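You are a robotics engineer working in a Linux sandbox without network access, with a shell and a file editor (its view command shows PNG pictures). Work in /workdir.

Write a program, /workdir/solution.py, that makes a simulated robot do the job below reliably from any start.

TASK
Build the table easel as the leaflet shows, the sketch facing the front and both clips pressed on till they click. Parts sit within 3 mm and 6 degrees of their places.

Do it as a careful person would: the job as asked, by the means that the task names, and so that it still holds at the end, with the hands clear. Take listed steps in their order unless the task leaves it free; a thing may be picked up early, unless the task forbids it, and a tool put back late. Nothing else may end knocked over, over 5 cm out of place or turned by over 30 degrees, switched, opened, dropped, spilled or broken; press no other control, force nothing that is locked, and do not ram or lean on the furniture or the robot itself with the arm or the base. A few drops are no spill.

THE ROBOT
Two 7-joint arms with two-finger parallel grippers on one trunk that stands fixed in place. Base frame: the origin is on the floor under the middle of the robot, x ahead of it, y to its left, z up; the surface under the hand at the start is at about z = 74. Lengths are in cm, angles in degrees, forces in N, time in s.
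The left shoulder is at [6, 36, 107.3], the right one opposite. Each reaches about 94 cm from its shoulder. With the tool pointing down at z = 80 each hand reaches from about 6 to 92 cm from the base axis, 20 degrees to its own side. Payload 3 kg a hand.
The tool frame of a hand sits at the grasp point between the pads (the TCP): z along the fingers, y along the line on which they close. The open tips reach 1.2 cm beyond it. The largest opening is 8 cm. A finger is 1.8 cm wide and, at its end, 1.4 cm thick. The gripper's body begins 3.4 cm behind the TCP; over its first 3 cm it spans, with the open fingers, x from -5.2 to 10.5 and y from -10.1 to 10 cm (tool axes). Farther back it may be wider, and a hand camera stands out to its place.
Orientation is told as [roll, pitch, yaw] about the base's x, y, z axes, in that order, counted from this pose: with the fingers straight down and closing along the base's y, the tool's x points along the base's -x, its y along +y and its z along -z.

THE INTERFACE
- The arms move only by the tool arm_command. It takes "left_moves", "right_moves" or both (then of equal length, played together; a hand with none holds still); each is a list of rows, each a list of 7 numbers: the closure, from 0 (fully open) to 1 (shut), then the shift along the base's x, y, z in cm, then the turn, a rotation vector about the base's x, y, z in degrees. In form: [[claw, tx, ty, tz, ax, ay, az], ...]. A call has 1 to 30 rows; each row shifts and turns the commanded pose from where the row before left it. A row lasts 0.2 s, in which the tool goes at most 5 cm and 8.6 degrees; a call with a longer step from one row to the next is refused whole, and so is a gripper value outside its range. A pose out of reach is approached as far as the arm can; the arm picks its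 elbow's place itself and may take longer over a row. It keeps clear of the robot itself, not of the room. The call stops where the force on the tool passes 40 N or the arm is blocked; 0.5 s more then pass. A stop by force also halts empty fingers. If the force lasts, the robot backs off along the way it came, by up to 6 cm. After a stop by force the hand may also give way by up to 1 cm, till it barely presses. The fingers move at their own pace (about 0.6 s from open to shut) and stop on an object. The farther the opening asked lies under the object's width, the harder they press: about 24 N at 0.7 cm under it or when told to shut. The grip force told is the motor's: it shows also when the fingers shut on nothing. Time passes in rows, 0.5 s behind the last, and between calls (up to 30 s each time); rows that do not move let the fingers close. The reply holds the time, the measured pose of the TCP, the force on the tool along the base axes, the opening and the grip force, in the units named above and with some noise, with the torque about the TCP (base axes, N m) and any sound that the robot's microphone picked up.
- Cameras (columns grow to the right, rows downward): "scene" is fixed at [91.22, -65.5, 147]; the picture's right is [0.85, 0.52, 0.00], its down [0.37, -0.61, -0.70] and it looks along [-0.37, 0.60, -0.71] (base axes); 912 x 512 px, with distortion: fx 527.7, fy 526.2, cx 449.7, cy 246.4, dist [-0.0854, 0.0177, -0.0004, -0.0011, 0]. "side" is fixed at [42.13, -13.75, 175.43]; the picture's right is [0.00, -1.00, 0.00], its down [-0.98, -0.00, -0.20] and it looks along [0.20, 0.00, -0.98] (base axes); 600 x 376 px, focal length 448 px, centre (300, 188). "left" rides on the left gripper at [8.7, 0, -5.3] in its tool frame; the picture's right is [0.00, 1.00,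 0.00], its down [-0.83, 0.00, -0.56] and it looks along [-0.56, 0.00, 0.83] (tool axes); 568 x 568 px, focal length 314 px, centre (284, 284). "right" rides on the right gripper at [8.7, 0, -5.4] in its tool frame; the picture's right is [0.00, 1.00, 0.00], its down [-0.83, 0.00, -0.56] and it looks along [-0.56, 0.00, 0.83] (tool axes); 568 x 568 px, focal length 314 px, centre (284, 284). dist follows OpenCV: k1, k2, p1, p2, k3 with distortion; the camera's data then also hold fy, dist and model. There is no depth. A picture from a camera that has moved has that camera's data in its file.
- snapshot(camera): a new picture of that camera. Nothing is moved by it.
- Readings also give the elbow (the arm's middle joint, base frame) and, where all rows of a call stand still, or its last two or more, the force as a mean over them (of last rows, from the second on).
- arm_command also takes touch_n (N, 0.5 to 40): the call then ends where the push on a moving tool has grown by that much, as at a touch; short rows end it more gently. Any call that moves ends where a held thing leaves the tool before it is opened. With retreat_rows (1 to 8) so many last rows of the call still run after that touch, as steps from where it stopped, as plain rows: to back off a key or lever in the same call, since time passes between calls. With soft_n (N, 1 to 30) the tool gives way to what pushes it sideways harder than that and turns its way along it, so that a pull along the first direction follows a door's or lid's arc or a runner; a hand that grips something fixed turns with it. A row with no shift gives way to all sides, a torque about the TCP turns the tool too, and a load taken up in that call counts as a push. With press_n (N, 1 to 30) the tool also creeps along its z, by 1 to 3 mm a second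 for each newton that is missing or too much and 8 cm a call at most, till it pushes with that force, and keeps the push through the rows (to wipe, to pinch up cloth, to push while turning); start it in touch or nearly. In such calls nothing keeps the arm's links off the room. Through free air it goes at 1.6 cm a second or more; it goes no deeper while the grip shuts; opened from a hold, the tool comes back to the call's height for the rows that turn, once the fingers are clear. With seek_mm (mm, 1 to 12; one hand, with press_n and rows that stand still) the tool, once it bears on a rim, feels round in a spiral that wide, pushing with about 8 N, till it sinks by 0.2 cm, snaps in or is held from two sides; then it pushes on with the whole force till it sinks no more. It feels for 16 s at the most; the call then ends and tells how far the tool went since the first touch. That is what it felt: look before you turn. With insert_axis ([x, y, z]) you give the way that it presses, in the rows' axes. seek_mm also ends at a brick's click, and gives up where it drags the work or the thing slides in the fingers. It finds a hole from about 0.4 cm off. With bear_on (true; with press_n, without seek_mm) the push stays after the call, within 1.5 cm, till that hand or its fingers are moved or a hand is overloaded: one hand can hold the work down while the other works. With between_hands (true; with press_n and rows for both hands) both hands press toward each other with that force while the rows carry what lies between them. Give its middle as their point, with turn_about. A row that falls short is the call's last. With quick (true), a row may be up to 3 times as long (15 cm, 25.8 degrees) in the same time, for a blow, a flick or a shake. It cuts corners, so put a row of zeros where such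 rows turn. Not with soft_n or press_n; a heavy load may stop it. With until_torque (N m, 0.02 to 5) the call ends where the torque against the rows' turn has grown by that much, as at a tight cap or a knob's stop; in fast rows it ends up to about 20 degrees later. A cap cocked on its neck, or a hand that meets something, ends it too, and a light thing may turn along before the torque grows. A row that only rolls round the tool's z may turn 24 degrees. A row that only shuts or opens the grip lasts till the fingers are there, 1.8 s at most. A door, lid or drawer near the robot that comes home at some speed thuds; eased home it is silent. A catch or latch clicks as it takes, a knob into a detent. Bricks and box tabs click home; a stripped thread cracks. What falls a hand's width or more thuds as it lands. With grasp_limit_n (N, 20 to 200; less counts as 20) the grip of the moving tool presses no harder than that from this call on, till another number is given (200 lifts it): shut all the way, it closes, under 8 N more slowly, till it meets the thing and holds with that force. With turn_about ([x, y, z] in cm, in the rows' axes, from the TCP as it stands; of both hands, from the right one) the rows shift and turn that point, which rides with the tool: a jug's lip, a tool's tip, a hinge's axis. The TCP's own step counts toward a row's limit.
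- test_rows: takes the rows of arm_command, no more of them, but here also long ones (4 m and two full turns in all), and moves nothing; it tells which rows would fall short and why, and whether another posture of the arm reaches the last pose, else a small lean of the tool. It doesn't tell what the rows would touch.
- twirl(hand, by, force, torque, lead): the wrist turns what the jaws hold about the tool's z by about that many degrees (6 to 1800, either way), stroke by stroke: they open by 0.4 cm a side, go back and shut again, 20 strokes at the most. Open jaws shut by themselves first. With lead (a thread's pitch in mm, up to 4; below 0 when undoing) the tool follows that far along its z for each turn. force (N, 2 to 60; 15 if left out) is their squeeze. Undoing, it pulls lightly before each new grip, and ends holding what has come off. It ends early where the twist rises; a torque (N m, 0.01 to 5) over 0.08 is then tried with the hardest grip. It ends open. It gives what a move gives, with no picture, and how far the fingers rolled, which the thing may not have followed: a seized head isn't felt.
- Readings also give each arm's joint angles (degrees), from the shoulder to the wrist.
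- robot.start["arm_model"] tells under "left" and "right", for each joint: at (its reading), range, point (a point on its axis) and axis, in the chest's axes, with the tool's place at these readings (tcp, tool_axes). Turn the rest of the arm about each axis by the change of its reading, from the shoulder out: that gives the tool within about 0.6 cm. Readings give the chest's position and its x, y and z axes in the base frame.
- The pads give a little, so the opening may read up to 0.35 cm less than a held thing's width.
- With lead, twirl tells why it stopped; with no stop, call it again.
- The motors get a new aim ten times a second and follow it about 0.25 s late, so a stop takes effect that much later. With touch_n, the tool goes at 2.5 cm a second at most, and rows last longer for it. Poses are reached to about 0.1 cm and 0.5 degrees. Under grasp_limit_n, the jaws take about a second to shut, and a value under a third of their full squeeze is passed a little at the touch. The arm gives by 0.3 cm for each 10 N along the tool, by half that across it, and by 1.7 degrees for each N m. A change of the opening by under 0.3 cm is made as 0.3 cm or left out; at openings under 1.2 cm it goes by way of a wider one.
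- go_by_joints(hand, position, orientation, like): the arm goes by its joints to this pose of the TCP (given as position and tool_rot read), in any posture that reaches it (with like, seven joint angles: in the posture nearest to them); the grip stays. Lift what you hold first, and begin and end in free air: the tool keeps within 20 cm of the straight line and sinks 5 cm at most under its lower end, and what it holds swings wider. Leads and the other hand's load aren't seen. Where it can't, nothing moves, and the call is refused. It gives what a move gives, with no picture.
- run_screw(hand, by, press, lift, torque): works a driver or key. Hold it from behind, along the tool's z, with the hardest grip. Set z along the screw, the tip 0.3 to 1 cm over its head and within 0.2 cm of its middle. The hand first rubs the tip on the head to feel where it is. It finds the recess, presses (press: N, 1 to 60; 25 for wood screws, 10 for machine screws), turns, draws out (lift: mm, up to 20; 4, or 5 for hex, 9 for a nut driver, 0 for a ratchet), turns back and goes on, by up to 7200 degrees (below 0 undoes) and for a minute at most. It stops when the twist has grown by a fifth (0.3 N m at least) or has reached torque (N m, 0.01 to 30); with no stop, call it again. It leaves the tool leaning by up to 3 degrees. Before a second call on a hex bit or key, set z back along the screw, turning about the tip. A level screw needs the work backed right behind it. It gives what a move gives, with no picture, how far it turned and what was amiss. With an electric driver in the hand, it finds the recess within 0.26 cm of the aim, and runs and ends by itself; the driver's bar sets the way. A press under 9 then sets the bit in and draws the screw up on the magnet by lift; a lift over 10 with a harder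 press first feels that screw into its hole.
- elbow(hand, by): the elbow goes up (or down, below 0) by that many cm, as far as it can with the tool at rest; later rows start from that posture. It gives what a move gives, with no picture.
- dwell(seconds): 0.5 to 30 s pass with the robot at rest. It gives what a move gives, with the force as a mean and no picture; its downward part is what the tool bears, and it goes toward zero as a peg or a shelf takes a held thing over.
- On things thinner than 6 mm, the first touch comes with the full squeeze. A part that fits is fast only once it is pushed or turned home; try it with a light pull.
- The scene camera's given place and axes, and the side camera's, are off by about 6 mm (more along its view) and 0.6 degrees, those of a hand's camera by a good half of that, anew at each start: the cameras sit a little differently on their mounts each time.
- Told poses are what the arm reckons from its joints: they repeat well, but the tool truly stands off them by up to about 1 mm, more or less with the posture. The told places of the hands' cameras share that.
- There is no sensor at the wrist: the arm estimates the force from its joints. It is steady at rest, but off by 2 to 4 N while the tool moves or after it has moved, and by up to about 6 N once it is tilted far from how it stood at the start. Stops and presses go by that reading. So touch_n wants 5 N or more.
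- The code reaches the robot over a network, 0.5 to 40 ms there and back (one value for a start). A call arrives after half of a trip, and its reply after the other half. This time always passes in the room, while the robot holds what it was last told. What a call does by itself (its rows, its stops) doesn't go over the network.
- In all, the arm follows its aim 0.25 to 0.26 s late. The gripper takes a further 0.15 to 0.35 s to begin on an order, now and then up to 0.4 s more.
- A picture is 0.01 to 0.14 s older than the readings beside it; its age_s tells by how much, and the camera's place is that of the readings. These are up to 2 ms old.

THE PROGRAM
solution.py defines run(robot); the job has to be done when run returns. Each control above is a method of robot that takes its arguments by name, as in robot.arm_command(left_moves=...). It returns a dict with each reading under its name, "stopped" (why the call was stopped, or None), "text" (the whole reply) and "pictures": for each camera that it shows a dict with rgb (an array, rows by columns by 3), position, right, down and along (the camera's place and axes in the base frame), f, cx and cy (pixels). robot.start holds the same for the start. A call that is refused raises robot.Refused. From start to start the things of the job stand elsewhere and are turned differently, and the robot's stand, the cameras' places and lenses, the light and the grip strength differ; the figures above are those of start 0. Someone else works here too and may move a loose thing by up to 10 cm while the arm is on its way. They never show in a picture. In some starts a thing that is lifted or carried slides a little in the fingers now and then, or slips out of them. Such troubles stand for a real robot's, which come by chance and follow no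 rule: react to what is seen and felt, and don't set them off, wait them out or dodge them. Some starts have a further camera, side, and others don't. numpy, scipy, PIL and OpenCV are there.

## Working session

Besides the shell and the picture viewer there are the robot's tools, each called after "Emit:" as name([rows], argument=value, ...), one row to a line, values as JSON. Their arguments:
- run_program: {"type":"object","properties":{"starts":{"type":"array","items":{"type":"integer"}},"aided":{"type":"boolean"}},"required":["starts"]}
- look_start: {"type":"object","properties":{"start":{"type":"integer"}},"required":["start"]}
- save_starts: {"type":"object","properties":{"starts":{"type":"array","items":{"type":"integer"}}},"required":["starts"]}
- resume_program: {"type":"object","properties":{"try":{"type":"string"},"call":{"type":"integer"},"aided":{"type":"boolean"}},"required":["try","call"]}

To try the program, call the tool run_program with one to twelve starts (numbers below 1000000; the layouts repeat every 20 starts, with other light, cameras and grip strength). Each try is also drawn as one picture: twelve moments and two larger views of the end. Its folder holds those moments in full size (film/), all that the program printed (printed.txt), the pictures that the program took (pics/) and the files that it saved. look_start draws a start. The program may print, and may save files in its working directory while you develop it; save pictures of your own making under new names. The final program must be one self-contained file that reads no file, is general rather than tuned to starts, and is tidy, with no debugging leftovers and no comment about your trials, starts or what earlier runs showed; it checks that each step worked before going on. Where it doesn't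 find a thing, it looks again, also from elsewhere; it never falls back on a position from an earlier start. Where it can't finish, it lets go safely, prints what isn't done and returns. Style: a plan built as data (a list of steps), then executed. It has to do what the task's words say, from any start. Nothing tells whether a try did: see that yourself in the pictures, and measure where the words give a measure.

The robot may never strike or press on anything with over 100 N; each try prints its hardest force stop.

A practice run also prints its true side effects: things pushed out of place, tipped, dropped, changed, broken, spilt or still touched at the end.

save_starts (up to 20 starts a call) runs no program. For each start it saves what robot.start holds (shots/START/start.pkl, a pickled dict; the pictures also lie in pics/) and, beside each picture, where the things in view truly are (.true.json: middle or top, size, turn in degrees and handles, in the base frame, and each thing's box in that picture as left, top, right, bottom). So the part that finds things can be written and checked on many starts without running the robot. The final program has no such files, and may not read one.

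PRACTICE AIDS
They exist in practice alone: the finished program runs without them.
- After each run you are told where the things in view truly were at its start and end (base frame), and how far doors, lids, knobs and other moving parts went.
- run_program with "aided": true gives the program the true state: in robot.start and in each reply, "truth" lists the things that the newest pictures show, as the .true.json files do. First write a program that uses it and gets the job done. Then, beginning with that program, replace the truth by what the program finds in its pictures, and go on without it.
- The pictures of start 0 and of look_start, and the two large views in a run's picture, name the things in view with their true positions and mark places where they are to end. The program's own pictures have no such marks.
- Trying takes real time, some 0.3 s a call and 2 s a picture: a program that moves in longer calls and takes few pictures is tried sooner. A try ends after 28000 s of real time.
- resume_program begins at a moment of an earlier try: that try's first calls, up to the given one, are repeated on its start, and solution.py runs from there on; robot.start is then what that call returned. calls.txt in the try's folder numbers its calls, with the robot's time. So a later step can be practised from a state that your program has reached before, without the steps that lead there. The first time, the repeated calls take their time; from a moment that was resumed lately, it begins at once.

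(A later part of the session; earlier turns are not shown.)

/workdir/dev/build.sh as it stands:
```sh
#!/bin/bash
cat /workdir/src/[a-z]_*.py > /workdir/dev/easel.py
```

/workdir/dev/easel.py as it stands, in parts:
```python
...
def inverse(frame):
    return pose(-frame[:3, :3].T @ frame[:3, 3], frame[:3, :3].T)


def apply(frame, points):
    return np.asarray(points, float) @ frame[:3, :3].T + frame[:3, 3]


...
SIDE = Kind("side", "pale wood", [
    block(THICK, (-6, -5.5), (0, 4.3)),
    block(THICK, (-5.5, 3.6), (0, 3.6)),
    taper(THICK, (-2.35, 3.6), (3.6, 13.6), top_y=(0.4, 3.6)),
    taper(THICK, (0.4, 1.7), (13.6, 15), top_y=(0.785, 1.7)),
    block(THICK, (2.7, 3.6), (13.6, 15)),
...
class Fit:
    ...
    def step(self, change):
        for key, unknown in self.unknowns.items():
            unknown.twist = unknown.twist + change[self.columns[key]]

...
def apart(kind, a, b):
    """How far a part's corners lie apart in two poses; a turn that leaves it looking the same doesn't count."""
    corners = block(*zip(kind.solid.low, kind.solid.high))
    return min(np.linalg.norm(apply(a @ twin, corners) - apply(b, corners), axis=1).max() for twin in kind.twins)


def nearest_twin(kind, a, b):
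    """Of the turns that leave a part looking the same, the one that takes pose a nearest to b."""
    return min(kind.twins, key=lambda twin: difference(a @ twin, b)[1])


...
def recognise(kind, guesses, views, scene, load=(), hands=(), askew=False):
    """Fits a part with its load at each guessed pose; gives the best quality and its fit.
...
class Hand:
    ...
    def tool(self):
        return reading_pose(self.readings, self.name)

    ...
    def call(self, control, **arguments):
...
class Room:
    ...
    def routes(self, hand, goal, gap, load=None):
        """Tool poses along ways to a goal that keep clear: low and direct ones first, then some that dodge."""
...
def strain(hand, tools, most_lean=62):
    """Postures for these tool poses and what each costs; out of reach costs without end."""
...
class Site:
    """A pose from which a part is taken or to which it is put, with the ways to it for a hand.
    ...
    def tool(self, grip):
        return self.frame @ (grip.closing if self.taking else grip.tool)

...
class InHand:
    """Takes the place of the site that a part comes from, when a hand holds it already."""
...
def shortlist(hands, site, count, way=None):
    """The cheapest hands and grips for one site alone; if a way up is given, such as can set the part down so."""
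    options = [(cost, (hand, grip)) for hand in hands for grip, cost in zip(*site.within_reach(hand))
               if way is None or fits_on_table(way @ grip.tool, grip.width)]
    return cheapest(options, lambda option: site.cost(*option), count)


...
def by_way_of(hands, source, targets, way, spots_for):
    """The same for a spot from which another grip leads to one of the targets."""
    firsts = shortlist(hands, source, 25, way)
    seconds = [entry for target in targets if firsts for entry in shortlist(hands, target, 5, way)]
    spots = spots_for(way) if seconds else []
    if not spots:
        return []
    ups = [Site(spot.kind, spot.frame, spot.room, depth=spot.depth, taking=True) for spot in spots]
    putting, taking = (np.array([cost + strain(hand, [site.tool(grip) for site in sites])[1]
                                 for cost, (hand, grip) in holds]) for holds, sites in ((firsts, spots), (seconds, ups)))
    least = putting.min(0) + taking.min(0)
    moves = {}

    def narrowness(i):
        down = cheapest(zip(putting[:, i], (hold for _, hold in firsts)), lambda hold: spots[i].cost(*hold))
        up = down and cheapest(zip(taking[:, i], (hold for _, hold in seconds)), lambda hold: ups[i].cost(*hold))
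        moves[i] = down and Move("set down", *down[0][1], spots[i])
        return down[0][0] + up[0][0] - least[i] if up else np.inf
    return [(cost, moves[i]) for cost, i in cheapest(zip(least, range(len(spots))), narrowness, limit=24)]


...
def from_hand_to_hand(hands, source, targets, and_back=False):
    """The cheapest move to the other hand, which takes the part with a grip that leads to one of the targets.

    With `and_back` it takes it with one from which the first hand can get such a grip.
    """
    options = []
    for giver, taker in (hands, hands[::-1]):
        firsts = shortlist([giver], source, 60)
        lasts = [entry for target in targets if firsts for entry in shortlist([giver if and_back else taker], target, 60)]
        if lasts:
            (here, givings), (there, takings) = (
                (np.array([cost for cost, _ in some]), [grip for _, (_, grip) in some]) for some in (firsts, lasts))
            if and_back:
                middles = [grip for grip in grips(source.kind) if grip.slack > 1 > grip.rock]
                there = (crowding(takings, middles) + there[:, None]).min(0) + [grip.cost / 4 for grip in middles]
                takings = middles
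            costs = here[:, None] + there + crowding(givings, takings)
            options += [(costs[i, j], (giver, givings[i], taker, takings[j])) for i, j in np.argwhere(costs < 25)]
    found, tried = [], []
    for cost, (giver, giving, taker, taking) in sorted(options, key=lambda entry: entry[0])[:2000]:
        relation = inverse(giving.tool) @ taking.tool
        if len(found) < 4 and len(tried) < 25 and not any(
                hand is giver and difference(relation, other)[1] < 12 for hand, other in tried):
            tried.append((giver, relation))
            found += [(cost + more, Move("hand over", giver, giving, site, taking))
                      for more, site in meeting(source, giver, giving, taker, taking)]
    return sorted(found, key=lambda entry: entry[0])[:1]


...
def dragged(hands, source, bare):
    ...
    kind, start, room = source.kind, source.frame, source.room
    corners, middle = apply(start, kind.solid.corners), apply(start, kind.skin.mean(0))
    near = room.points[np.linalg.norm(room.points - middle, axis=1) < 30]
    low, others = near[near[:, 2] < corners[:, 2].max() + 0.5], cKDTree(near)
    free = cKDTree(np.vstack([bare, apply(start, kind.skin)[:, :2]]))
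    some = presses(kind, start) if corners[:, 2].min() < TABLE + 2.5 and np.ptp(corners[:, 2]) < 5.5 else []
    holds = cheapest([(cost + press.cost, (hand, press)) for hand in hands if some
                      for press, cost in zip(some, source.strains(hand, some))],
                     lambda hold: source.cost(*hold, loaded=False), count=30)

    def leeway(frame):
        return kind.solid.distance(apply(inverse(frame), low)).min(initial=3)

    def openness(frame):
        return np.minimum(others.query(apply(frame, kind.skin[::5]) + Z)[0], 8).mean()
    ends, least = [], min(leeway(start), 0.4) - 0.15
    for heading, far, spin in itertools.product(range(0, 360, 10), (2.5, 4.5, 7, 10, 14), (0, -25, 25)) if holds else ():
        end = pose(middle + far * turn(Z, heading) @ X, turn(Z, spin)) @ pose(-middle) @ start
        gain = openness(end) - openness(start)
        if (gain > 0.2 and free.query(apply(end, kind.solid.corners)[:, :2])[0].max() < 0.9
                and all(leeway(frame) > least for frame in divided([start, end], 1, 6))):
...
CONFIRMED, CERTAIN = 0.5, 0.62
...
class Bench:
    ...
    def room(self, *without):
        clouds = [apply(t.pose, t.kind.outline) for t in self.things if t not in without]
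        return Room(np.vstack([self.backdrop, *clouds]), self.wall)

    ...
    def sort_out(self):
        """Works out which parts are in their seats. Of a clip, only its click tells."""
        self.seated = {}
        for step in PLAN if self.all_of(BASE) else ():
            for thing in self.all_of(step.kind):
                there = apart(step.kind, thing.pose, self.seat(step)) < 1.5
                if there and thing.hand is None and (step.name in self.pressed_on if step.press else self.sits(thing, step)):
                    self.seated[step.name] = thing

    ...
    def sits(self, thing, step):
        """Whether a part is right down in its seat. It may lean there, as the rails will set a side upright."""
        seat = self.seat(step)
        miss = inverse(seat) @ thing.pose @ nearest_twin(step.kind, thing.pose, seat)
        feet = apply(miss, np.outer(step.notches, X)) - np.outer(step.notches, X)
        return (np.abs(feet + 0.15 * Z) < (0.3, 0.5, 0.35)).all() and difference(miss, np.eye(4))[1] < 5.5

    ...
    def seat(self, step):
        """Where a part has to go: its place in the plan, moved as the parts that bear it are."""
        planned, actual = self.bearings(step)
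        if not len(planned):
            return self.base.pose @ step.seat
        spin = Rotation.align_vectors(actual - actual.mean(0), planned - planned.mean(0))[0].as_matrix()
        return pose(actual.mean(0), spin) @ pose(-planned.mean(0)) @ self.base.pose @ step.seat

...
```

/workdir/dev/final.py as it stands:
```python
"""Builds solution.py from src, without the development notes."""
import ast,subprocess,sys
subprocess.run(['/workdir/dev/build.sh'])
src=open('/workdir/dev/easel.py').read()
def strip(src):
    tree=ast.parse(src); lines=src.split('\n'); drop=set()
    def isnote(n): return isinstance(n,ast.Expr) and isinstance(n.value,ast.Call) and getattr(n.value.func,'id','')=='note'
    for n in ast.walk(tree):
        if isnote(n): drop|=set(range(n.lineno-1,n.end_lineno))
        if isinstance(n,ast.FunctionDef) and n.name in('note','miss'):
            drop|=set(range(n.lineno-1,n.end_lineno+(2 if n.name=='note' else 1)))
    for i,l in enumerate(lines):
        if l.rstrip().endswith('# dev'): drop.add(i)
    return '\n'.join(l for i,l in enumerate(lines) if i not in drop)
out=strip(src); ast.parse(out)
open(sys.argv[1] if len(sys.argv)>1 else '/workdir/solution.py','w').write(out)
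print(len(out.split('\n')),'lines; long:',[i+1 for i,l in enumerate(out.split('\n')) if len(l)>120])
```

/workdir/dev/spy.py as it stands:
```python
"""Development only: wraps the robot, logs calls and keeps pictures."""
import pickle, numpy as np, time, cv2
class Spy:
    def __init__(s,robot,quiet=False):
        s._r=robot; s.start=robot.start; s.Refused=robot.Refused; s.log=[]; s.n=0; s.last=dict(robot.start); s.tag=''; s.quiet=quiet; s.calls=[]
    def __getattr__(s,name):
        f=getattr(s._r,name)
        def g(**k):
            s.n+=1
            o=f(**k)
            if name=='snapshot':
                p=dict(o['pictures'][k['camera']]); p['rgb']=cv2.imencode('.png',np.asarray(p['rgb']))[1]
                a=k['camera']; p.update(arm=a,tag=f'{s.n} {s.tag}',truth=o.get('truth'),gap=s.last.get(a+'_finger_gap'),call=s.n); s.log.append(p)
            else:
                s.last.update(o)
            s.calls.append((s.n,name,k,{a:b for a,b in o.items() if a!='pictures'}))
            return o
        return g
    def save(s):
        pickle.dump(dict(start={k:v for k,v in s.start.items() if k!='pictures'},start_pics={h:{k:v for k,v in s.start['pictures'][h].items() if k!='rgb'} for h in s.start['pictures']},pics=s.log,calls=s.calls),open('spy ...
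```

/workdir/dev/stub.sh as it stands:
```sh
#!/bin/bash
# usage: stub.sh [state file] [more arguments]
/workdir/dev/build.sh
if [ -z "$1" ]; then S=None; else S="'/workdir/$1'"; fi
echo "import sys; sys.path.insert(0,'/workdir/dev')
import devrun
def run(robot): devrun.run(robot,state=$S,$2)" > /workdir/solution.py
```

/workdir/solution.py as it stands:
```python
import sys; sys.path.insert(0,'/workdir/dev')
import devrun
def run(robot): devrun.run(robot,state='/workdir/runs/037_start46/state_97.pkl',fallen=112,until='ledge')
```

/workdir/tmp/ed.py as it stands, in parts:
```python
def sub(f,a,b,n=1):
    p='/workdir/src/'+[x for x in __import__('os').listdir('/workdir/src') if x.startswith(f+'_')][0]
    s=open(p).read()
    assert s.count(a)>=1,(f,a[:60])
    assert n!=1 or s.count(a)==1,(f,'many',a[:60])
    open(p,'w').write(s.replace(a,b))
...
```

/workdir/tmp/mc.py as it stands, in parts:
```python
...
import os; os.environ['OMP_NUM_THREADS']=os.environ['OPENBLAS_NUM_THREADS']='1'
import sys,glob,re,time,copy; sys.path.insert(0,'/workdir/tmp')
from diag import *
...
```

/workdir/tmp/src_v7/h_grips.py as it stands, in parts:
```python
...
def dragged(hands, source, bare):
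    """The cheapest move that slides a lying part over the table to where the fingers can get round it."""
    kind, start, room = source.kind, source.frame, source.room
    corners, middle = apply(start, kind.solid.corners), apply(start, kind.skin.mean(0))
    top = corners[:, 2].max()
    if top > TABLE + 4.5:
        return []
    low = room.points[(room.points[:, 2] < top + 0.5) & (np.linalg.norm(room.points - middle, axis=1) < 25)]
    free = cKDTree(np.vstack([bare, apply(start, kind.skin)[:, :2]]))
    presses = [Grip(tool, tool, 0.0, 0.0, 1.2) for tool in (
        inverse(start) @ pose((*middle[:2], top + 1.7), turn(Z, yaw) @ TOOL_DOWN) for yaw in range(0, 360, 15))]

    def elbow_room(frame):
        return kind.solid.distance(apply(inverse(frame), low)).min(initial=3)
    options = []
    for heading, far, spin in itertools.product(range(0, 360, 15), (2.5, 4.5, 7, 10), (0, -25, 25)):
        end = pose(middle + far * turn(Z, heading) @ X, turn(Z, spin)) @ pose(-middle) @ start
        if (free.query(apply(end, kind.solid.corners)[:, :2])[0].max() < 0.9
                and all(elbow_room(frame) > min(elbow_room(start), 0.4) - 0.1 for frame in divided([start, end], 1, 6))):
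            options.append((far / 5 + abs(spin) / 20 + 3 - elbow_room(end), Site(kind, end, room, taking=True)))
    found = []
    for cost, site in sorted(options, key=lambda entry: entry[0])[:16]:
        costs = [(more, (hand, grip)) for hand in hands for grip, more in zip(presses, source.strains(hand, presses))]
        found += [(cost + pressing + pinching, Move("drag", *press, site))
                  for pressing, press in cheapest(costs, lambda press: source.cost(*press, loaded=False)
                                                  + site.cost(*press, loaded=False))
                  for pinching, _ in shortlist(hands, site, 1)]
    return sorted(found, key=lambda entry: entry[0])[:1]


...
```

```bash
cd /workdir; cat src/j_work.py
```

```text
# ---------------------------------------------------------------------------- handling the parts

# Offsets along the easel's x and y that are tried in turn when a part bears on a rim, in steps of its play there.
NUDGES = np.array([(0, 0), (0, 0), (0.8, 0.8), (-0.8, -0.8), (0.8, -0.8), (-0.8, 0.8), (0, 0), (1.6, 0), (0, 1.6),
                   (-1.6, 0), (0, -1.6), (1.6, 1.6), (-1.6, -1.6), (1.6, -1.6), (-1.6, 1.6), (2.7, 2.7), (-2.7, -2.7)])
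# How much higher one notch of a bar is held while the other one enters.
TILT = 0.7


class Builder(Bench):
    """Carries out the steps of the plan."""

    def __init__(self, robot):
        super().__init__(robot)
        self.in_work, self.dead_ends = None, 0

    def next_step(self):
        """Of two like parts, the one for the farther seat comes first, so that none is carried over the other."""
        peers = [step for step in self.undone() if step.number == self.undone()[0].number]
        parts = self.loose_parts(peers[0].kind)
        if not (parts and self.all_of(BASE)):
            return peers[0]
        return max(peers, key=lambda step: np.linalg.norm(self.seat(step)[:3, 3] - parts[0].middle()))

    def loose_parts(self, kind):
        return [thing for thing in self.all_of(kind) if thing not in self.seated.values()]

    def advance(self, step):
        """Makes the next move of a step: brings its part to the seat, to the other hand or to the table."""
        self.in_work = next((thing for thing in self.things if thing.hand), None)
        self.dead_ends += 1
        thing, source, move = self.choose(step)
        self.in_work, self.dead_ends = thing, 0
        note("way", step.name, move.action, move.hand.name, move.grip.tool[:3, 3], move.grip.width, lean(move.site.tool(move.grip)),
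             move.site.frame[:3, 3], move.onward and move.onward.tool[:3, 3])
        try:
            self.carry_out(move, thing, source, step)
        except Trouble:
            thing.setbacks.append(move._replace(site=None))
            raise

    def carry_out(self, move, thing, source, step):
        self.park(move.hand.partner)
        if move.action == "drag":
            return self.drag(move.hand, thing, move.grip, source, move.site)
        if thing.hand is None:
            self.take(move.hand, thing, move.grip, source)
        if move.action == "hand over":
            self.hand_over(thing, move)
        elif move.action == "set down":
            self.set_down(thing, move)
        else:
            self.put_in(thing, move, step)

    def choose(self, step):
        """The part to use for a step, where it comes from, and its next move."""
        held = [thing for thing in self.things if thing.hand]
        if held and held[0].kind is not step.kind:
            return held[0], None, self.move_aside(held[0])
        parts = held or self.loose_parts(step.kind)
        if not parts:
            raise Trouble(f"the {step.kind.name} is not to be seen")
        seat, out, cases = self.seat(step), self.base.pose[:3, :3] @ step.out, []
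        for thing in parts:
            room = self.room(thing)
            source = InHand(thing, room) if held else Site(thing.kind, thing.pose, room, taking=True, setbacks=thing.setbacks)
            seats = [Site(step.kind, seat @ twin, room, out, step.rims[0].height + 0.5) for twin in step.kind.twins]
            cases.append((thing, source, self.plans(thing, source, seats)))
        for results in zip(*(plans for _, _, plans in cases)):
            found = [(cost + np.linalg.norm(thing.middle() - seat[:3, 3]) / 12, thing, source, move)
                     for (thing, source, _), moves in zip(cases, results) for cost, move in moves]
            if found:
                return min(found, key=lambda entry: entry[0])[1:]
        raise Trouble(f"no grip leads from where the {step.kind.name} is to its seat")

    def plans(self, thing, source, seats):
        """The first moves of ever more roundabout ways from a source to a seat."""
        hands, steady, spots_for = self.hands, thing.kind not in (SIDE, BOARD), functools.partial(self.spots, thing)
        if not thing.hand or failures(thing.setbacks, thing.hand, thing.grip) < 2:
            yield direct(hands, source, seats)
        if steady:
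            yield by_way_of(hands, source, seats, np.eye(4), spots_for)
        yield from_hand_to_hand(hands, source, seats)
        yield from_hand_to_hand(hands, source, seats, and_back=True)
        for way in ways_up(thing.kind, 0) if steady else [np.eye(4)]:
            yield by_way_of(hands, source, seats, way, spots_for)
        if thing.hand:
            yield direct(hands, source, seats)
        yield self.into_the_open(thing, source)
        if not thing.hand:
            yield dragged(hands, source, self.bare)
            weak = Site(thing.kind, thing.pose, source.room, taking=True, firm=False)
            yield from_hand_to_hand(hands, weak, seats) or from_hand_to_hand(hands, weak, seats, and_back=True)

    def into_the_open(self, thing, source):
        """The move that brings a part to a free spot on the table, as nearly upright as its grip allows."""
        for ways in ([np.eye(4)], ways_up(thing.kind, 0), ways_up(thing.kind, -1)):
            found = [entry for way in ways for each in tipped(thing.kind, way)
                     for entry in setting_down(self.hands, source, each, functools.partial(self.spots, thing))]
            if found:
                return [min(found, key=lambda entry: entry[0])]
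        return []

    def move_aside(self, thing):
        found = self.into_the_open(thing, InHand(thing, self.room(thing)))
        if not found:
            raise Trouble(f"there is no place to set the {thing.kind.name} down")
        return found[0][1]

    def finish(self):
        """Sets down what is still held and takes the hands clear."""
        for thing in [thing for thing in self.things if thing.hand]:
            hand = thing.hand
            with contextlib.suppress(Trouble):
                self.set_down(thing, self.move_aside(thing))
            if thing.hand:
                with contextlib.suppress(Trouble):
                    hand.move(shifted(hand.tool, (TABLE - hand.tool[2, 3]) * Z), pace=0.5, touch_n=6)
                hand.open_to(thing.grip.width + 1.5)
                self.forget(thing)
                hand.move(hand.tool @ pose(-8 * Z), pace=1, touch_n=15)
        for hand in self.hands:
            with contextlib.suppress(Trouble):
                self.travel(hand, pose((44, 27 * hand.outward, 114), TOOL_DOWN))

    def recover(self, trouble):
        """Gets the hands free after a trouble and finds out how things stand."""
        thing, place = self.in_work, self.in_work and self.in_work.middle()
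        for hand in self.hands:
            hand.stay(2)
            if self.held(hand) and not self.holds(hand):
                self.forget(self.held(hand))
                hand.move(shifted(hand.tool, 4 * Z), pace=1, touch_n=15)
        if not (thing in self.things and thing.hand):
            return self.review(place, thing)
        watchers = self.post_watcher(thing, thing.pose, thing.hand.tool)
        self.measure_hold(thing, [watcher.look() for watcher in watchers])
        if isinstance(trouble, Mislaid) or len(thing.setbacks) % 2 == 0:
            self.review()

    def post_watcher(self, thing, place, tool):
        """Brings the free hand to where it will see what the holding hand can't: how the part sits along the pads.

        Gives the hands that can watch the part when it is at this place and the holding hand at this pose.
        """
        hand, watcher = thing.hand, thing.hand.partner
        posture = hand.chain.solve([tool], [hand.posture])[0][0]
        room = self.with_arm(self.room(), hand).plus(arm_points(hand.chain, posture, tool, hand.gap))
        hiders = [(other.kind.solid, other.pose) for other in self.things if other is not thing]
        hiders += [(GRIPPER, tool), (fingers(round(hand.gap, 1)), tool)]
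        for lookout in lookouts(watcher, room, hiders, apply(place, thing.kind.outline[::5]), tool[:3, 0]):
            with contextlib.suppress(Trouble):
                self.travel(watcher, lookout)
                watcher.open_to(WIDEST)
                note("watcher", apply(inverse(place), (lookout @ watcher.mount)[:3, 3]), lean(lookout))
                return [hand, watcher]
        return [hand]

    # ---- taking and letting go

    def holds(self, hand):
        return abs(hand.gap - self.held(hand).grip.width) < min(0.45, 0.7 * self.held(hand).grip.width)

    def check_hold(self, hand):
        if not self.holds(hand):
            raise Trouble("the part has slipped out")

    def come_up(self, hand, thing, grip, site, freedom=at_rest):
        """Brings a hand before a part and measures the part from there; gives that pose and the one at the part."""
        approach = inverse(site.tool(grip)) @ site.empty_way(grip)[1][-1]
        hand.closure = 1 - site.gap(grip) / WIDEST
        self.travel(hand, site.tool(grip) @ approach)
        there = self.relocate(thing, hand.look(), freedom, wary=len(thing.setbacks) < 2)
        if not there or apart(thing.kind, thing.pose, site.frame) > 0.6:
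            raise Trouble("the part is not where it was")
        goal = thing.pose @ grip.closing
        hand.move(goal @ approach, goal @ pose((0, 0, -3.5)), pace=3)
        return goal @ approach, goal

    def grasp(self, hand, thing, grip, site, freedom=at_rest):
        before, goal = self.come_up(hand, thing, grip, site, freedom)
        if not hand.move(goal, pace=0.5, touch_n=8, settle=1) and self.relocate(thing, hand.look(), freedom):
            hand.move(thing.pose @ grip.closing, settle=1)
            if grip.rock > 1:
                hand.open_to(grip.width + 0.1)
            hand.open_to(0)
            note("gripped", hand.gap, hand.readings[hand.name + "_grip_force"], hand.force)
            if abs(hand.gap - grip.width) < (0.3 if grip.rock < 1 else 0.45):
                thing.frame, thing.hand, thing.grip = inverse(grip.tool), hand, grip
                return
            hand.open_to(site.gap(grip))
        hand.move(before, pace=1.5)
        raise Trouble("the fingers did not get round the part")

    def drag(self, hand, thing, press, source, site):
        """Slides a part over the table under the fingertips."""
        before, goal = self.come_up(hand, thing, press, source)
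        hand.move(goal, pace=1)
        if hand.move(shifted(goal, -1.5 * Z), pace=0.15, touch_n=5):
            end = site.tool(press)
            hand.move(shifted(end, Z * (hand.tool - end)[2, 3]), pace=0.3, press_n=7, insert_axis=[0.0, 0.0, -1.0])
            thing.frame = settled(thing.kind, site.frame)
        hand.aim = hand.tool
        lifted = shifted(hand.tool, 0.5 * Z)
        hand.move(lifted, lifted @ inverse(goal) @ before, pace=1.5, settle=1)
        if not self.relocate(thing, hand.look(), wary=True):
            raise Trouble("the part did not follow the fingers")

    def take(self, hand, thing, grip, site):
        self.grasp(hand, thing, grip, site)
        shift = hand.tool[:3, 3] - site.tool(grip)[:3, 3]
        lifts = [pose(tool[:3, 3] + shift, hand.tool[:3, :3]) for tool in site.loaded_way(grip)[1]]
        hand.move(lifts[0], pace=0.6)
        hand.move(*lifts[1:], pace=3)

    def measure_hold(self, thing, views):
        self.check_hold(thing.hand)
        down = -thing.hand.tool[2, :3] * (1, 0, 1)
        starts = [np.r_[slide * down, 0, np.radians(tip), 0] for slide, tip in (
            (0, 0), (1.1, 0), (2.2, 0), (3.3, 0), (0, 12), (0, -12), (0, 24), (0, -24))]
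        return self.refit(thing, views, in_fingers(thing, 0.05, 0.5), *(in_fingers(thing, 0.5, 5, at) for at in starts))

    def let_go(self, hand, grip, site):
        back = inverse(site.tool(grip)) @ site.empty_way(grip)[1][-1]
        start = hand.aim
        hand.open_to(site.gap(grip))
        hand.move(start @ pose((0, 0, -2.5)), pace=0.8)
        hand.move(start @ back, pace=3, settle=1)

    def set_down(self, thing, move):
        hand, grip, site = move.hand, move.grip, move.site
        self.travel(hand, site.loaded_way(grip)[1][-1])
        self.measure_hold(thing, [hand.look()])
        goal = site.frame @ inverse(thing.frame)
        hand.move(shifted(goal, 1.2 * Z), pace=2)
        hand.move(shifted(goal, -0.2 * Z), pace=0.15, touch_n=6, settle=1)
        thing.hand, thing.frame = None, settled(thing.kind, site.frame)
        self.let_go(hand, grip, site)
        if not self.relocate(thing, hand.look()):
            raise Trouble("the part did not stay where it was set down")

    def hand_over(self, thing, move):
        giver, taker, grip, site = move.hand, move.hand.partner, move.grip, move.site
        self.travel(giver, site.tool(grip))
        self.measure_hold(thing, [giver.look()])
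        thing.pass_to(None)
        try:
            meeting = Site(thing.kind, thing.pose, self.with_arm(site.room.eased(), giver), taking=True)
            if meeting.cost(taker, move.onward, loaded=False) == np.inf:
                raise Trouble("the hands have no room to meet")
            self.grasp(taker, thing, move.onward, meeting, loose)
        except Trouble:
            thing.pass_to(giver)
            raise
        self.let_go(giver, grip, site)
        self.park(giver)

    # ---- putting in

    def put_in(self, thing, move, step):
        hand = thing.hand
        fitting = Fitting(self, thing, step, move)
        fitting.line_up()
        try:
            fitting.feed()
        except Trouble:
            if not (step.press and hand.clicked):
                if self.holds(hand):
                    fitting.draw_out()
                raise
        if step.press:
            self.pressed_on.add(step.name)
            with contextlib.suppress(Trouble):
                fitting.centre(next(other for other in PLAN if other.kind is BOARD))
        thing.pass_to(None)
        self.let_go(hand, fitting.grip, fitting.site)
        self.check_seat(thing, step, [watcher.look() for watcher in fitting.watchers])

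    def check_seat(self, thing, step, views):
        """Makes sure that a part has stayed in its seat after the fingers have left it."""
        self.measure_easel(views)
        seat = self.seat(step)
        support = self.refit(thing, views, in_seat(thing, seat), loose(thing, 0.4, 3))
        note("released", support, to_twist(inverse(seat) @ thing.pose @ nearest_twin(step.kind, thing.pose, seat)) * (1, 1, 1, 57.3, 57.3, 57.3))
        if support < 0.55 or not self.sits(thing, step):
            raise Trouble("the part is not in its seat")
        self.seated[step.name] = thing


class Fitting:
    """One part on its way into its seat, watched by the hand that holds it and, from the side, by the other."""

    def __init__(self, builder, thing, step, move):
        self.builder, self.thing, self.hand, self.step = builder, thing, thing.hand, step
        self.grip, self.site = move.grip, move.site
        self.twin = nearest_twin(step.kind, builder.seat(step), move.site.frame)
        self.watchers = [self.hand]
        self.seat = self.spread = None

    def measure(self, roughly=False):
        builder, views = self.builder, [watcher.look() for watcher in self.watchers]
        if not builder.measure_easel(views, roughly=roughly):
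            raise Mislaid("the easel is not where it was")
        builder.measure_hold(self.thing, views)
        builder.measure_easel(views, self.thing)
        self.seat = builder.seat(self.step)
        planned, actual = builder.bearings(self.step)
        along = apply(inverse(builder.base.pose @ self.step.seat), planned)[:, 0]
        self.spread = np.polyfit(along, apply(inverse(self.seat), actual)[:, 0] - along, 1)[0]
        note("at", self.heights(), self.miss(), 12 * self.spread)

    def miss(self):
        part = self.thing.pose @ inverse(self.twin)
        return np.array([apply(inverse(self.seat) @ part, (x, 0, 0))[:2] - (x * (1 + self.spread), 0) for x in self.step.notches])

    def heights(self, tool=None):
        """How far the part's notches, or its foot, stand above their places."""
        part = (self.hand.tool if tool is None else tool) @ self.thing.frame @ inverse(self.twin)
        feet = np.outer(self.step.notches, X)
        return (apply(part, feet) - apply(self.seat, feet)) @ self.site.out

    def tool_for(self, heights, notch=0.0, nudge=(0, 0)):
        """The tool's pose with the notches at these heights, and the one at x = `notch` just over its bearer."""
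        tilt = turn(Y, np.degrees((heights[0] - heights[-1]) / 12))
        aside = self.seat[:3, :2] @ np.add(nudge, (notch * self.spread, 0))
        part = shifted(self.seat @ self.step.entry @ pose(axes=tilt), np.mean(heights) * self.site.out + aside)
        return part @ self.twin @ inverse(self.thing.frame)

    def way_in(self):
        """The poses from the seat outward, planned anew. If that fails by a hair, the plan made before will do."""
        room = self.builder.room(self.thing).eased()
        site = Site(self.step.kind, self.seat @ self.twin, room, self.site.out, self.site.depth)
        grips_now = InHand(self.thing, room).grips
        grip = next((grip for grip in grips_now if site.cost(self.hand, grip) < np.inf), None)
        if grip:
            self.grip, self.site = grip, site
        elif np.greater(difference(site.tool(grips_now[0]), self.site.tool(self.grip)), (0.4, 3)).any():
            raise Trouble("there is no room for the hand at the seat")
        return self.site.loaded_way(self.grip)[1]

    def line_up(self):
        """Brings the part to just over its seat."""
        builder, hand = self.builder, self.hand
        self.seat = builder.seat(self.step)
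        above = [shifted(self.way_in()[-1], height * Z) for height in (3, 1.5, 0)]
        builder.travel(hand, above[hand.chain.solve(above, margin=3.0)[1].argmax()])
        self.measure(roughly=True)
        with contextlib.suppress(Trouble):
            self.way_in()
        at_rim = shifted(self.seat, self.step.rims[-1].height * self.site.out)
        self.watchers = builder.post_watcher(self.thing, at_rim, self.site.tool(self.grip))
        self.measure(roughly=True)
        way = self.way_in()
        hand.move(way[-1], pace=1.5)
        if hand.move(*reversed(way), pace=0.5, touch_n=10, settle=1):
            hand.move(way[-1], pace=0.5, touch_n=20)
            raise Mislaid("something is in the way")

    def feed(self):
        """Takes the part past the rims of its seat one by one, and then home."""
        step, tries = self.step, Counter()
        self.hand.clicked = False
        while not (step.press and self.hand.clicked):
            self.measure()
            ahead = [rim for rim in step.rims for height in self.heights() if height > rim.height - 0.15]
            if tries[0] and self.heights().max() < 0.15 and not step.press:
                break
            if tries[len(ahead)] == (len(NUDGES) if ahead else 4):
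                raise Trouble("the part does not go in")
            if ahead:
                self.pass_rim(ahead[0], NUDGES[tries[len(ahead)]] * ahead[0].play + (0, ahead[0].aside))
            else:
                self.push_home()
            tries[len(ahead)] += 1

    def pass_rim(self, rim, nudge):
        """Lowers the part a little way past a rim. A bar is tilted, so as to enter one notch at a time."""
        hand, notches = self.hand, np.array(self.step.notches)
        outside = self.heights() > rim.height - 0.15
        first = np.where(outside, self.heights(self.seat @ self.twin @ self.thing.grip.tool), np.inf).argmin()
        floor = max([other.height + 0.3 for other in self.step.rims if other.height < rim.height], default=0)
        roof = min([other.height - 0.3 for other in self.step.rims if other.height > rim.height], default=np.inf)

        def tool_at(over):
            height = rim.height + over
            heights = np.where(outside, min(height + TILT, roof), np.clip(height - TILT, floor, rim.height - 0.3))
            heights[first] = height
            return self.tool_for(heights, notches[first], nudge)

        note("rim", rim.height, first, nudge)
        if self.heights()[first] < rim.height + 0.4:
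            hand.move(tool_at(0.6), pace=0.3, touch_n=15)
        for over in (0.5, 0.2, -0.35):
            touched = hand.creep(tool_at(over))
            if touched:
                break
        note("down", over, touched, self.heights(), self.miss(), hand.force)

    def push_home(self):
        """Takes the part right down. A rail or the ledge brings the sides upright on the way."""
        hand, level = self.hand, np.ones(len(self.step.notches))
        sway = -self.off_centre(self.step) * (len(level) > 1), 0
        if not hand.creep(self.tool_for(0.25 * level, nudge=sway)):
            hand.creep(self.tool_for(-0.25 * level, nudge=sway), touch_n=9)
        note("home", 0, self.heights(), self.miss(), hand.force, sway)
        for force in self.step.press:
            if not hand.clicked and self.heights().max() < 0.28:
                hand.stay(12, press_n=force, insert_axis=[float(v) for v in -self.site.out])
                note("pressed", force, hand.clicked, self.heights(), self.miss(), hand.force)
        if self.step.press and not hand.clicked:
            hand.move(self.tool_for((self.step.rims[-1].height + 0.6) * level), pace=0.3)

    def off_centre(self, step):
        """How far a step's part, or else its seat, stands to the right of its place in the plan."""
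        there = self.builder.seated[step.name].pose if step.name in self.builder.seated else self.seat
        return (inverse(self.builder.base.pose @ step.seat) @ there)[0, 3]

    def centre(self, step):
        """Pressing can push the board aside: slides it back to the middle by the clip that is now fast on it."""
        self.hand.stay(2)
        self.hand.aim = self.hand.tool
        for _ in range(5):
            self.measure()
            note("centre", self.off_centre(step), self.off_centre(self.step))
            if abs(self.off_centre(step)) < 0.05:
                return
            self.hand.creep(shifted(self.hand.tool, -1.4 * self.off_centre(step) * self.seat[:3, 0]))

    def draw_out(self):
        """Takes the part out of its seat again, held level so that it lifts nothing with it."""
        level = np.ones(len(self.step.notches))
        for height in (self.heights().max(), self.step.rims[0].height + 1.5):
            self.hand.move(self.tool_for(height * level), pace=0.2, touch_n=15)
```

```bash
cd /workdir; cp -r src tmp/src_v8; python3 dev/final.py tmp/final_try.py; awk 'length>120{print FILENAME": "FNR": "length": "$0}' tmp/final_try.py; cat dev/devrun.py; cat tmp/ed.py; cat tmp/brief.sh; python3 -m pyflakes tmp/final_try.py 2>&1 | head; nproc
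```

```text
2285 lines; long: [1004, 1144, 1373, 1406, 1488, 1572, 1638, 1654, 1718, 1788, 1803, 1879]
tmp/final_try.py: 1004: 121:         reply = self.call("arm_command", **{self.name + "_moves": [[float(self.closure)] + [0.0] * 6] * rows}, **options)
tmp/final_try.py: 1144: 121:     SIDE: [((0, 0.7, 12.3), X, 0.9, 0)] + [((0, y, z), X, 0.9, 4) for y, z in ((-4.6, 2), (4.8, 2), (0, 1.2), (2.4, 9))],
tmp/final_try.py: 1373: 121:                                  for cost, (hand, grip) in holds]) for holds, sites in ((firsts, spots), (seconds, ups)))
tmp/final_try.py: 1406: 122:         lasts = [entry for target in targets if firsts for entry in shortlist([giver if and_back else taker], target, 60)]
tmp/final_try.py: 1488: 121:     for heading, far, spin in itertools.product(range(0, 360, 10), (2.5, 4.5, 7, 10, 14), (0, -25, 25)) if holds else ():
tmp/final_try.py: 1572: 124:         route = next(filter(hand.can_follow, room.routes(hand, goal, gap, thing and (thing.kind.solid, thing.frame))), None)
tmp/final_try.py: 1638: 121:         if quality > (max(present + 0.25, CERTAIN) if thing in self.seated.values() else max(present + 0.12, CONFIRMED)):
tmp/final_try.py: 1654: 125:                 if there and thing.hand is None and (step.name in self.pressed_on if step.press else self.sits(thing, step)):
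tmp/final_try.py: 1718: 122:             best = max(best, recognise(kind, guesses, views, self.things, load, hands, askew), key=lambda found: found[0])
tmp/final_try.py: 1788: 123:             actual.append(apply(bearer.pose @ nearest_twin(bearer.kind, bearer.pose, place) @ inverse(place), planned[-1]))
tmp/final_try.py: 1803: 122:         middles = sorted(self.bare[::23], key=lambda at: 0.15 * np.linalg.norm(at - (55, 0)) - min(tall.query(at)[0], 18))
tmp/final_try.py: 1879: 126:             source = InHand(thing, room) if held else Site(thing.kind, thing.pose, room, taking=True, setbacks=thing.setbacks)
import sys,time,traceback,pickle,glob; sys.path.insert(0,'/workdir/dev')
import easel, numpy as np
from spy import Spy
def fmt(a):
    if isinstance(a,np.ndarray): return '['+' '.join(fmt(x) for x in a)+']'
    if isinstance(a,(float,np.floating)):
        s=f'{a:.2f}'.rstrip('0').rstrip('.'); return '0' if s in('-0','') else s
    if isinstance(a,(tuple,list)): return '('+' '.join(fmt(x) for x in a)+')'
    return str(a)
KINDS={k.name:k for k in easel.KIT}
class P(pickle.Pickler):
    def persistent_id(s,o):
        if isinstance(o,easel.Kind): return o.name
        if isinstance(o,Spy): return 'robot'
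        if isinstance(o,easel.View): return 'none'
class U(pickle.Unpickler):
    def persistent_load(s,p): return s.robot if p=='robot' else None if p=='none' else KINDS[p]
def load_state(path,robot=None):
    u=U(open(path,'rb')); u.robot=robot; n,b=u.load()
    b.hands[0].partner,b.hands[1].partner=b.hands[::-1]
    for h in b.hands: h.clicked=False
    b.__dict__.setdefault('pressed_on',set()); b.__dict__.setdefault('dead_ends',0)
    for t in b.things: t.__dict__.setdefault('setbacks',[])
    return n,b
class Done(BaseException): pass
NAMES={'easel side':'side','cross rail':'rail','pencil ledge':'ledge','drawing board':'board','board clip':'clip','stump cup':'cup'}
def true_end(robot,note):
    things={}
    for p in robot.log[-8:]:
        t=p['truth']
        if not t: continue
        for x in (t['things'] if isinstance(t,dict) else t): things[x['name'],tuple(np.round(x['centre'],0))]=x
    if not things: return
    base=[x for x in things.values() if x['name']=='easel base'][0]
    B=robot.builder.base.pose
    T=easel.pose(np.array(base['centre'])-[0,0,1],B[:3,:3]); out=[]
    for step in easel.PLAN:
        want=easel.apply(step.seat,step.kind.solid.middle)
        c=[easel.apply(easel.inverse(T),x['centre'])-want for x in things.values() if NAMES.get(x['name'])==step.kind.name]
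        if c: out+=[step.name[:2]+step.kind.name[0],min(c,key=np.linalg.norm)]
    note('TRUE',*out)
def run(robot,f=None,state=None,until=None,most=999,fallen=False):
    if state and ',' in state:
        def gap(path):
            r=load_state('/workdir/'+path.replace('/workdir/',''))[1].hands[0].readings
            return np.abs(np.subtract(r['left_position'],robot.start['left_position'])).sum()+abs(r['t']-robot.start['t'])
        state='/workdir/'+min(state.split(','),key=gap).replace('/workdir/','')
    robot=Spy(robot); log=open('log.txt','w'); t0=time.time()
    easel.print=lambda *a:(note('PRINT',*a),a[0].startswith('Look') or print(*a))
    def note(*a):
        log.write(f'{robot.n} {robot.last["t"]:.0f}s '+' '.join(fmt(x) for x in a)+'\n'); log.flush()
    easel.note=note
    do=easel.Builder.advance; count=[]
    def logged(self,step,*a):
        self.hands[0].readings.pop('pictures',None)
        count.append(1)
        if step.name==until or len(count)>most: raise Done
        note('====',step.name); P(open(f'state_{robot.n}.pkl','wb')).dump((robot.n,self)); robot.builder=self
        return do(self,step,*a)
    easel.Builder.advance=logged
    if state:
        robot.n,b=load_state(state,robot)
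        robot.last.update(b.hands[0].readings)
        for t in b.things: t.frame=easel.rigid(t.frame)
        def init(self,r): self.__dict__.update(b.__dict__)
        easel.Builder.__init__=init
        survey=easel.Builder.survey; first=[1]
        easel.Builder.survey=lambda self,*a:(first.pop() if first else survey(self,*a))
        if fallen:  # resumed just after a slip that happened in the earlier try
            t,_,m=b.choose(b.next_step()); t.hand,t.grip,t.frame=m.hand,m.grip,easel.inverse(m.grip.tool); b.in_work=t
            b.hands[0].readings.update(robot.start); robot.last.update(robot.start); robot.n=fallen
            for h in b.hands: h.aim=h.tool; h.closure=1.0 if h is m.hand else 1-h.gap/8
            def again(self): raise easel.Trouble('resumed')
            easel.Builder.survey=again
    try: (f or easel.run)(robot)
    except Done: pass
    except Exception: note(traceback.format_exc()); print(traceback.format_exc()[-300:])
    finally:
        try: true_end(robot,note)
        except Exception as e: note('no truth',e)
        note('real',time.time()-t0); robot.save()
def sub(f,a,b,n=1):
    p='/workdir/src/'+[x for x in __import__('os').listdir('/workdir/src') if x.startswith(f+'_')][0]
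    s=open(p).read()
    assert s.count(a)>=1,(f,a[:60])
    assert n!=1 or s.count(a)==1,(f,'many',a[:60])
    open(p,'w').write(s.replace(a,b))
def between(f,a,b,new):
    p='/workdir/src/'+[x for x in __import__('os').listdir('/workdir/src') if x.startswith(f+'_')][0]
    s=open(p).read()
    assert s.count(a)==1,(f,a[:60],s.count(a))
    i=s.index(a); j=len(s) if b is None else s.index(b,i+1)
    open(p,'w').write(s[:i]+new+s[j:])
#!/bin/bash
# usage: brief.sh NNN
for d in /workdir/runs/$1_start*; do echo "--- $(basename $d)"; python3 - $d/log.txt <<'P'
import sys,re
out=[];cur=None
for l in open(sys.argv[1]):
    w=l.split()
    if len(w)<3 or not w[0].isdigit():
        if re.match(r'\S*(Error|Trouble|Refused)',l): out.append('EXC '+l.strip()[:150])
        continue
    if w[2]=='====': out.append('| '+w[0]+':'+''.join(x[0] for x in w[3:-1])+w[-1][:5])
    elif w[2]=='down': out.append('x' if w[4]=='True' else 'v')
    elif w[2]=='home': out.append('h'+l.split('[')[1].split(']')[0].replace(' ',','))
    elif w[2]=='pressed': out.append('p'+w[3]+w[4][0])
    elif w[2]=='refit': out.append('r')
    elif w[2]=='TROUBLE': out.append('!'+w[0]+'<'+' '.join(w[3:]).replace('stopped in row','row').replace('; the commanded pose is now the measured one','')[:60]+'>')
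    elif w[2]=='heard': out.append('~'+' '.join(w[3:])[:30])
    elif w[2]=='PRINT' and w[3]!='Looking': out.append('** '+' '.join(w[3:]))
    elif w[2]=='real': out.append('END '+w[1]+' real '+w[3])
print(' '.join(out))
P
done
python3.13: No module named pyflakes
2
```

```bash
cd /workdir; cat > tmp/edit9.py <<'EOF'
import sys; sys.path.insert(0,'/workdir/tmp')
from ed import *
sub('f','''        reply = self.call("arm_command", **{self.name + "_moves": [[float(self.closure)] + [0.0] * 6] * rows}, **options)
''','''        still = [float(self.closure)] + [0.0] * 6
        reply = self.call("arm_command", **{self.name + "_moves": [still] * rows}, **options)
''')
sub('h','''    SIDE: [((0, 0.7, 12.3), X, 0.9, 0)] + [((0, y, z), X, 0.9, 4) for y, z in ((-4.6, 2), (4.8, 2), (0, 1.2), (2.4, 9))],
''','''    SIDE: [((0, 0.7, 12.3), X, 0.9, 0)]
    + [((0, y, z), X, 0.9, 4) for y, z in ((-4.6, 2), (4.8, 2), (0, 1.2), (2.4, 9))],
''')
sub('h','''    putting, taking = (np.array([cost + strain(hand, [site.tool(grip) for site in sites])[1]
                                 for cost, (hand, grip) in holds]) for holds, sites in ((firsts, spots), (seconds, ups)))
''','''    putting, taking = (
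        np.array([cost + strain(hand, [site.tool(grip) for site in sites])[1] for cost, (hand, grip) in holds])
        for holds, sites in ((firsts, spots), (seconds, ups)))
''')
sub('h','''        firsts = shortlist([giver], source, 60)
        lasts = [entry for target in targets if firsts for entry in shortlist([giver if and_back else taker], target, 60)]
''','''        firsts, putter = shortlist([giver], source, 60), giver if and_back else taker
        lasts = [entry for target in targets if firsts for entry in shortlist([putter], target, 60)]
''')
sub('h','''                     lambda hold: source.cost(*hold, loaded=False), count=30)

''','''                     lambda hold: source.cost(*hold, loaded=False), count=30)
    if not holds:
        return []

''')
sub('h','''(0, -25, 25)) if holds else ():''','''(0, -25, 25)):''')
sub('i','''        route = next(filter(hand.can_follow, room.routes(hand, goal, gap, thing and (thing.kind.solid, thing.frame))), None)
''','''        load = thing and (thing.kind.solid, thing.frame)
        route = next(filter(hand.can_follow, room.routes(hand, goal, gap, load)), None)
''')
sub('i','''        if quality > (max(present + 0.25, CERTAIN) if thing in self.seated.values() else max(present + 0.12, CONFIRMED)):
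''','''        margin, least = (0.25, CERTAIN) if thing in self.seated.values() else (0.12, CONFIRMED)
        if quality > max(present + margin, least):
''')
sub('i','''                there = apart(step.kind, thing.pose, self.seat(step)) < 1.5
                if there and thing.hand is None and (step.name in self.pressed_on if step.press else self.sits(thing, step)):
''','''                there = thing.hand is None and apart(step.kind, thing.pose, self.seat(step)) < 1.5
                if there and (step.name in self.pressed_on if step.press else self.sits(thing, step)):
''')
sub('i','''            best = max(best, recognise(kind, guesses, views, self.things, load, hands, askew), key=lambda found: found[0])
''','''            found = recognise(kind, guesses, views, self.things, load, hands, askew)
            best = found if found[0] > best[0] else best
''')
sub('i','''            actual.append(apply(bearer.pose @ nearest_twin(bearer.kind, bearer.pose, place) @ inverse(place), planned[-1]))
''','''            stands = bearer.pose @ nearest_twin(bearer.kind, bearer.pose, place)
            actual.append(apply(stands @ inverse(place), planned[-1]))
''')
sub('i','''        middles = sorted(self.bare[::23], key=lambda at: 0.15 * np.linalg.norm(at - (55, 0)) - min(tall.query(at)[0], 18))
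''','''        middles = sorted(self.bare[::23],
                         key=lambda at: 0.15 * np.linalg.norm(at - (55, 0)) - min(tall.query(at)[0], 18))
''')
sub('j','''            source = InHand(thing, room) if held else Site(thing.kind, thing.pose, room, taking=True, setbacks=thing.setbacks)
''','''            source = InHand(thing, room) if held else Site(
                thing.kind, thing.pose, room, taking=True, setbacks=thing.setbacks)
''')
EOF
python3 tmp/edit9.py && python3 dev/final.py tmp/final_try.py && dev/stub.sh && cat solution.py
```

```text
2296 lines; long: []
import sys; sys.path.insert(0,'/workdir/dev')
import devrun
def run(robot): devrun.run(robot,state=None,)
```

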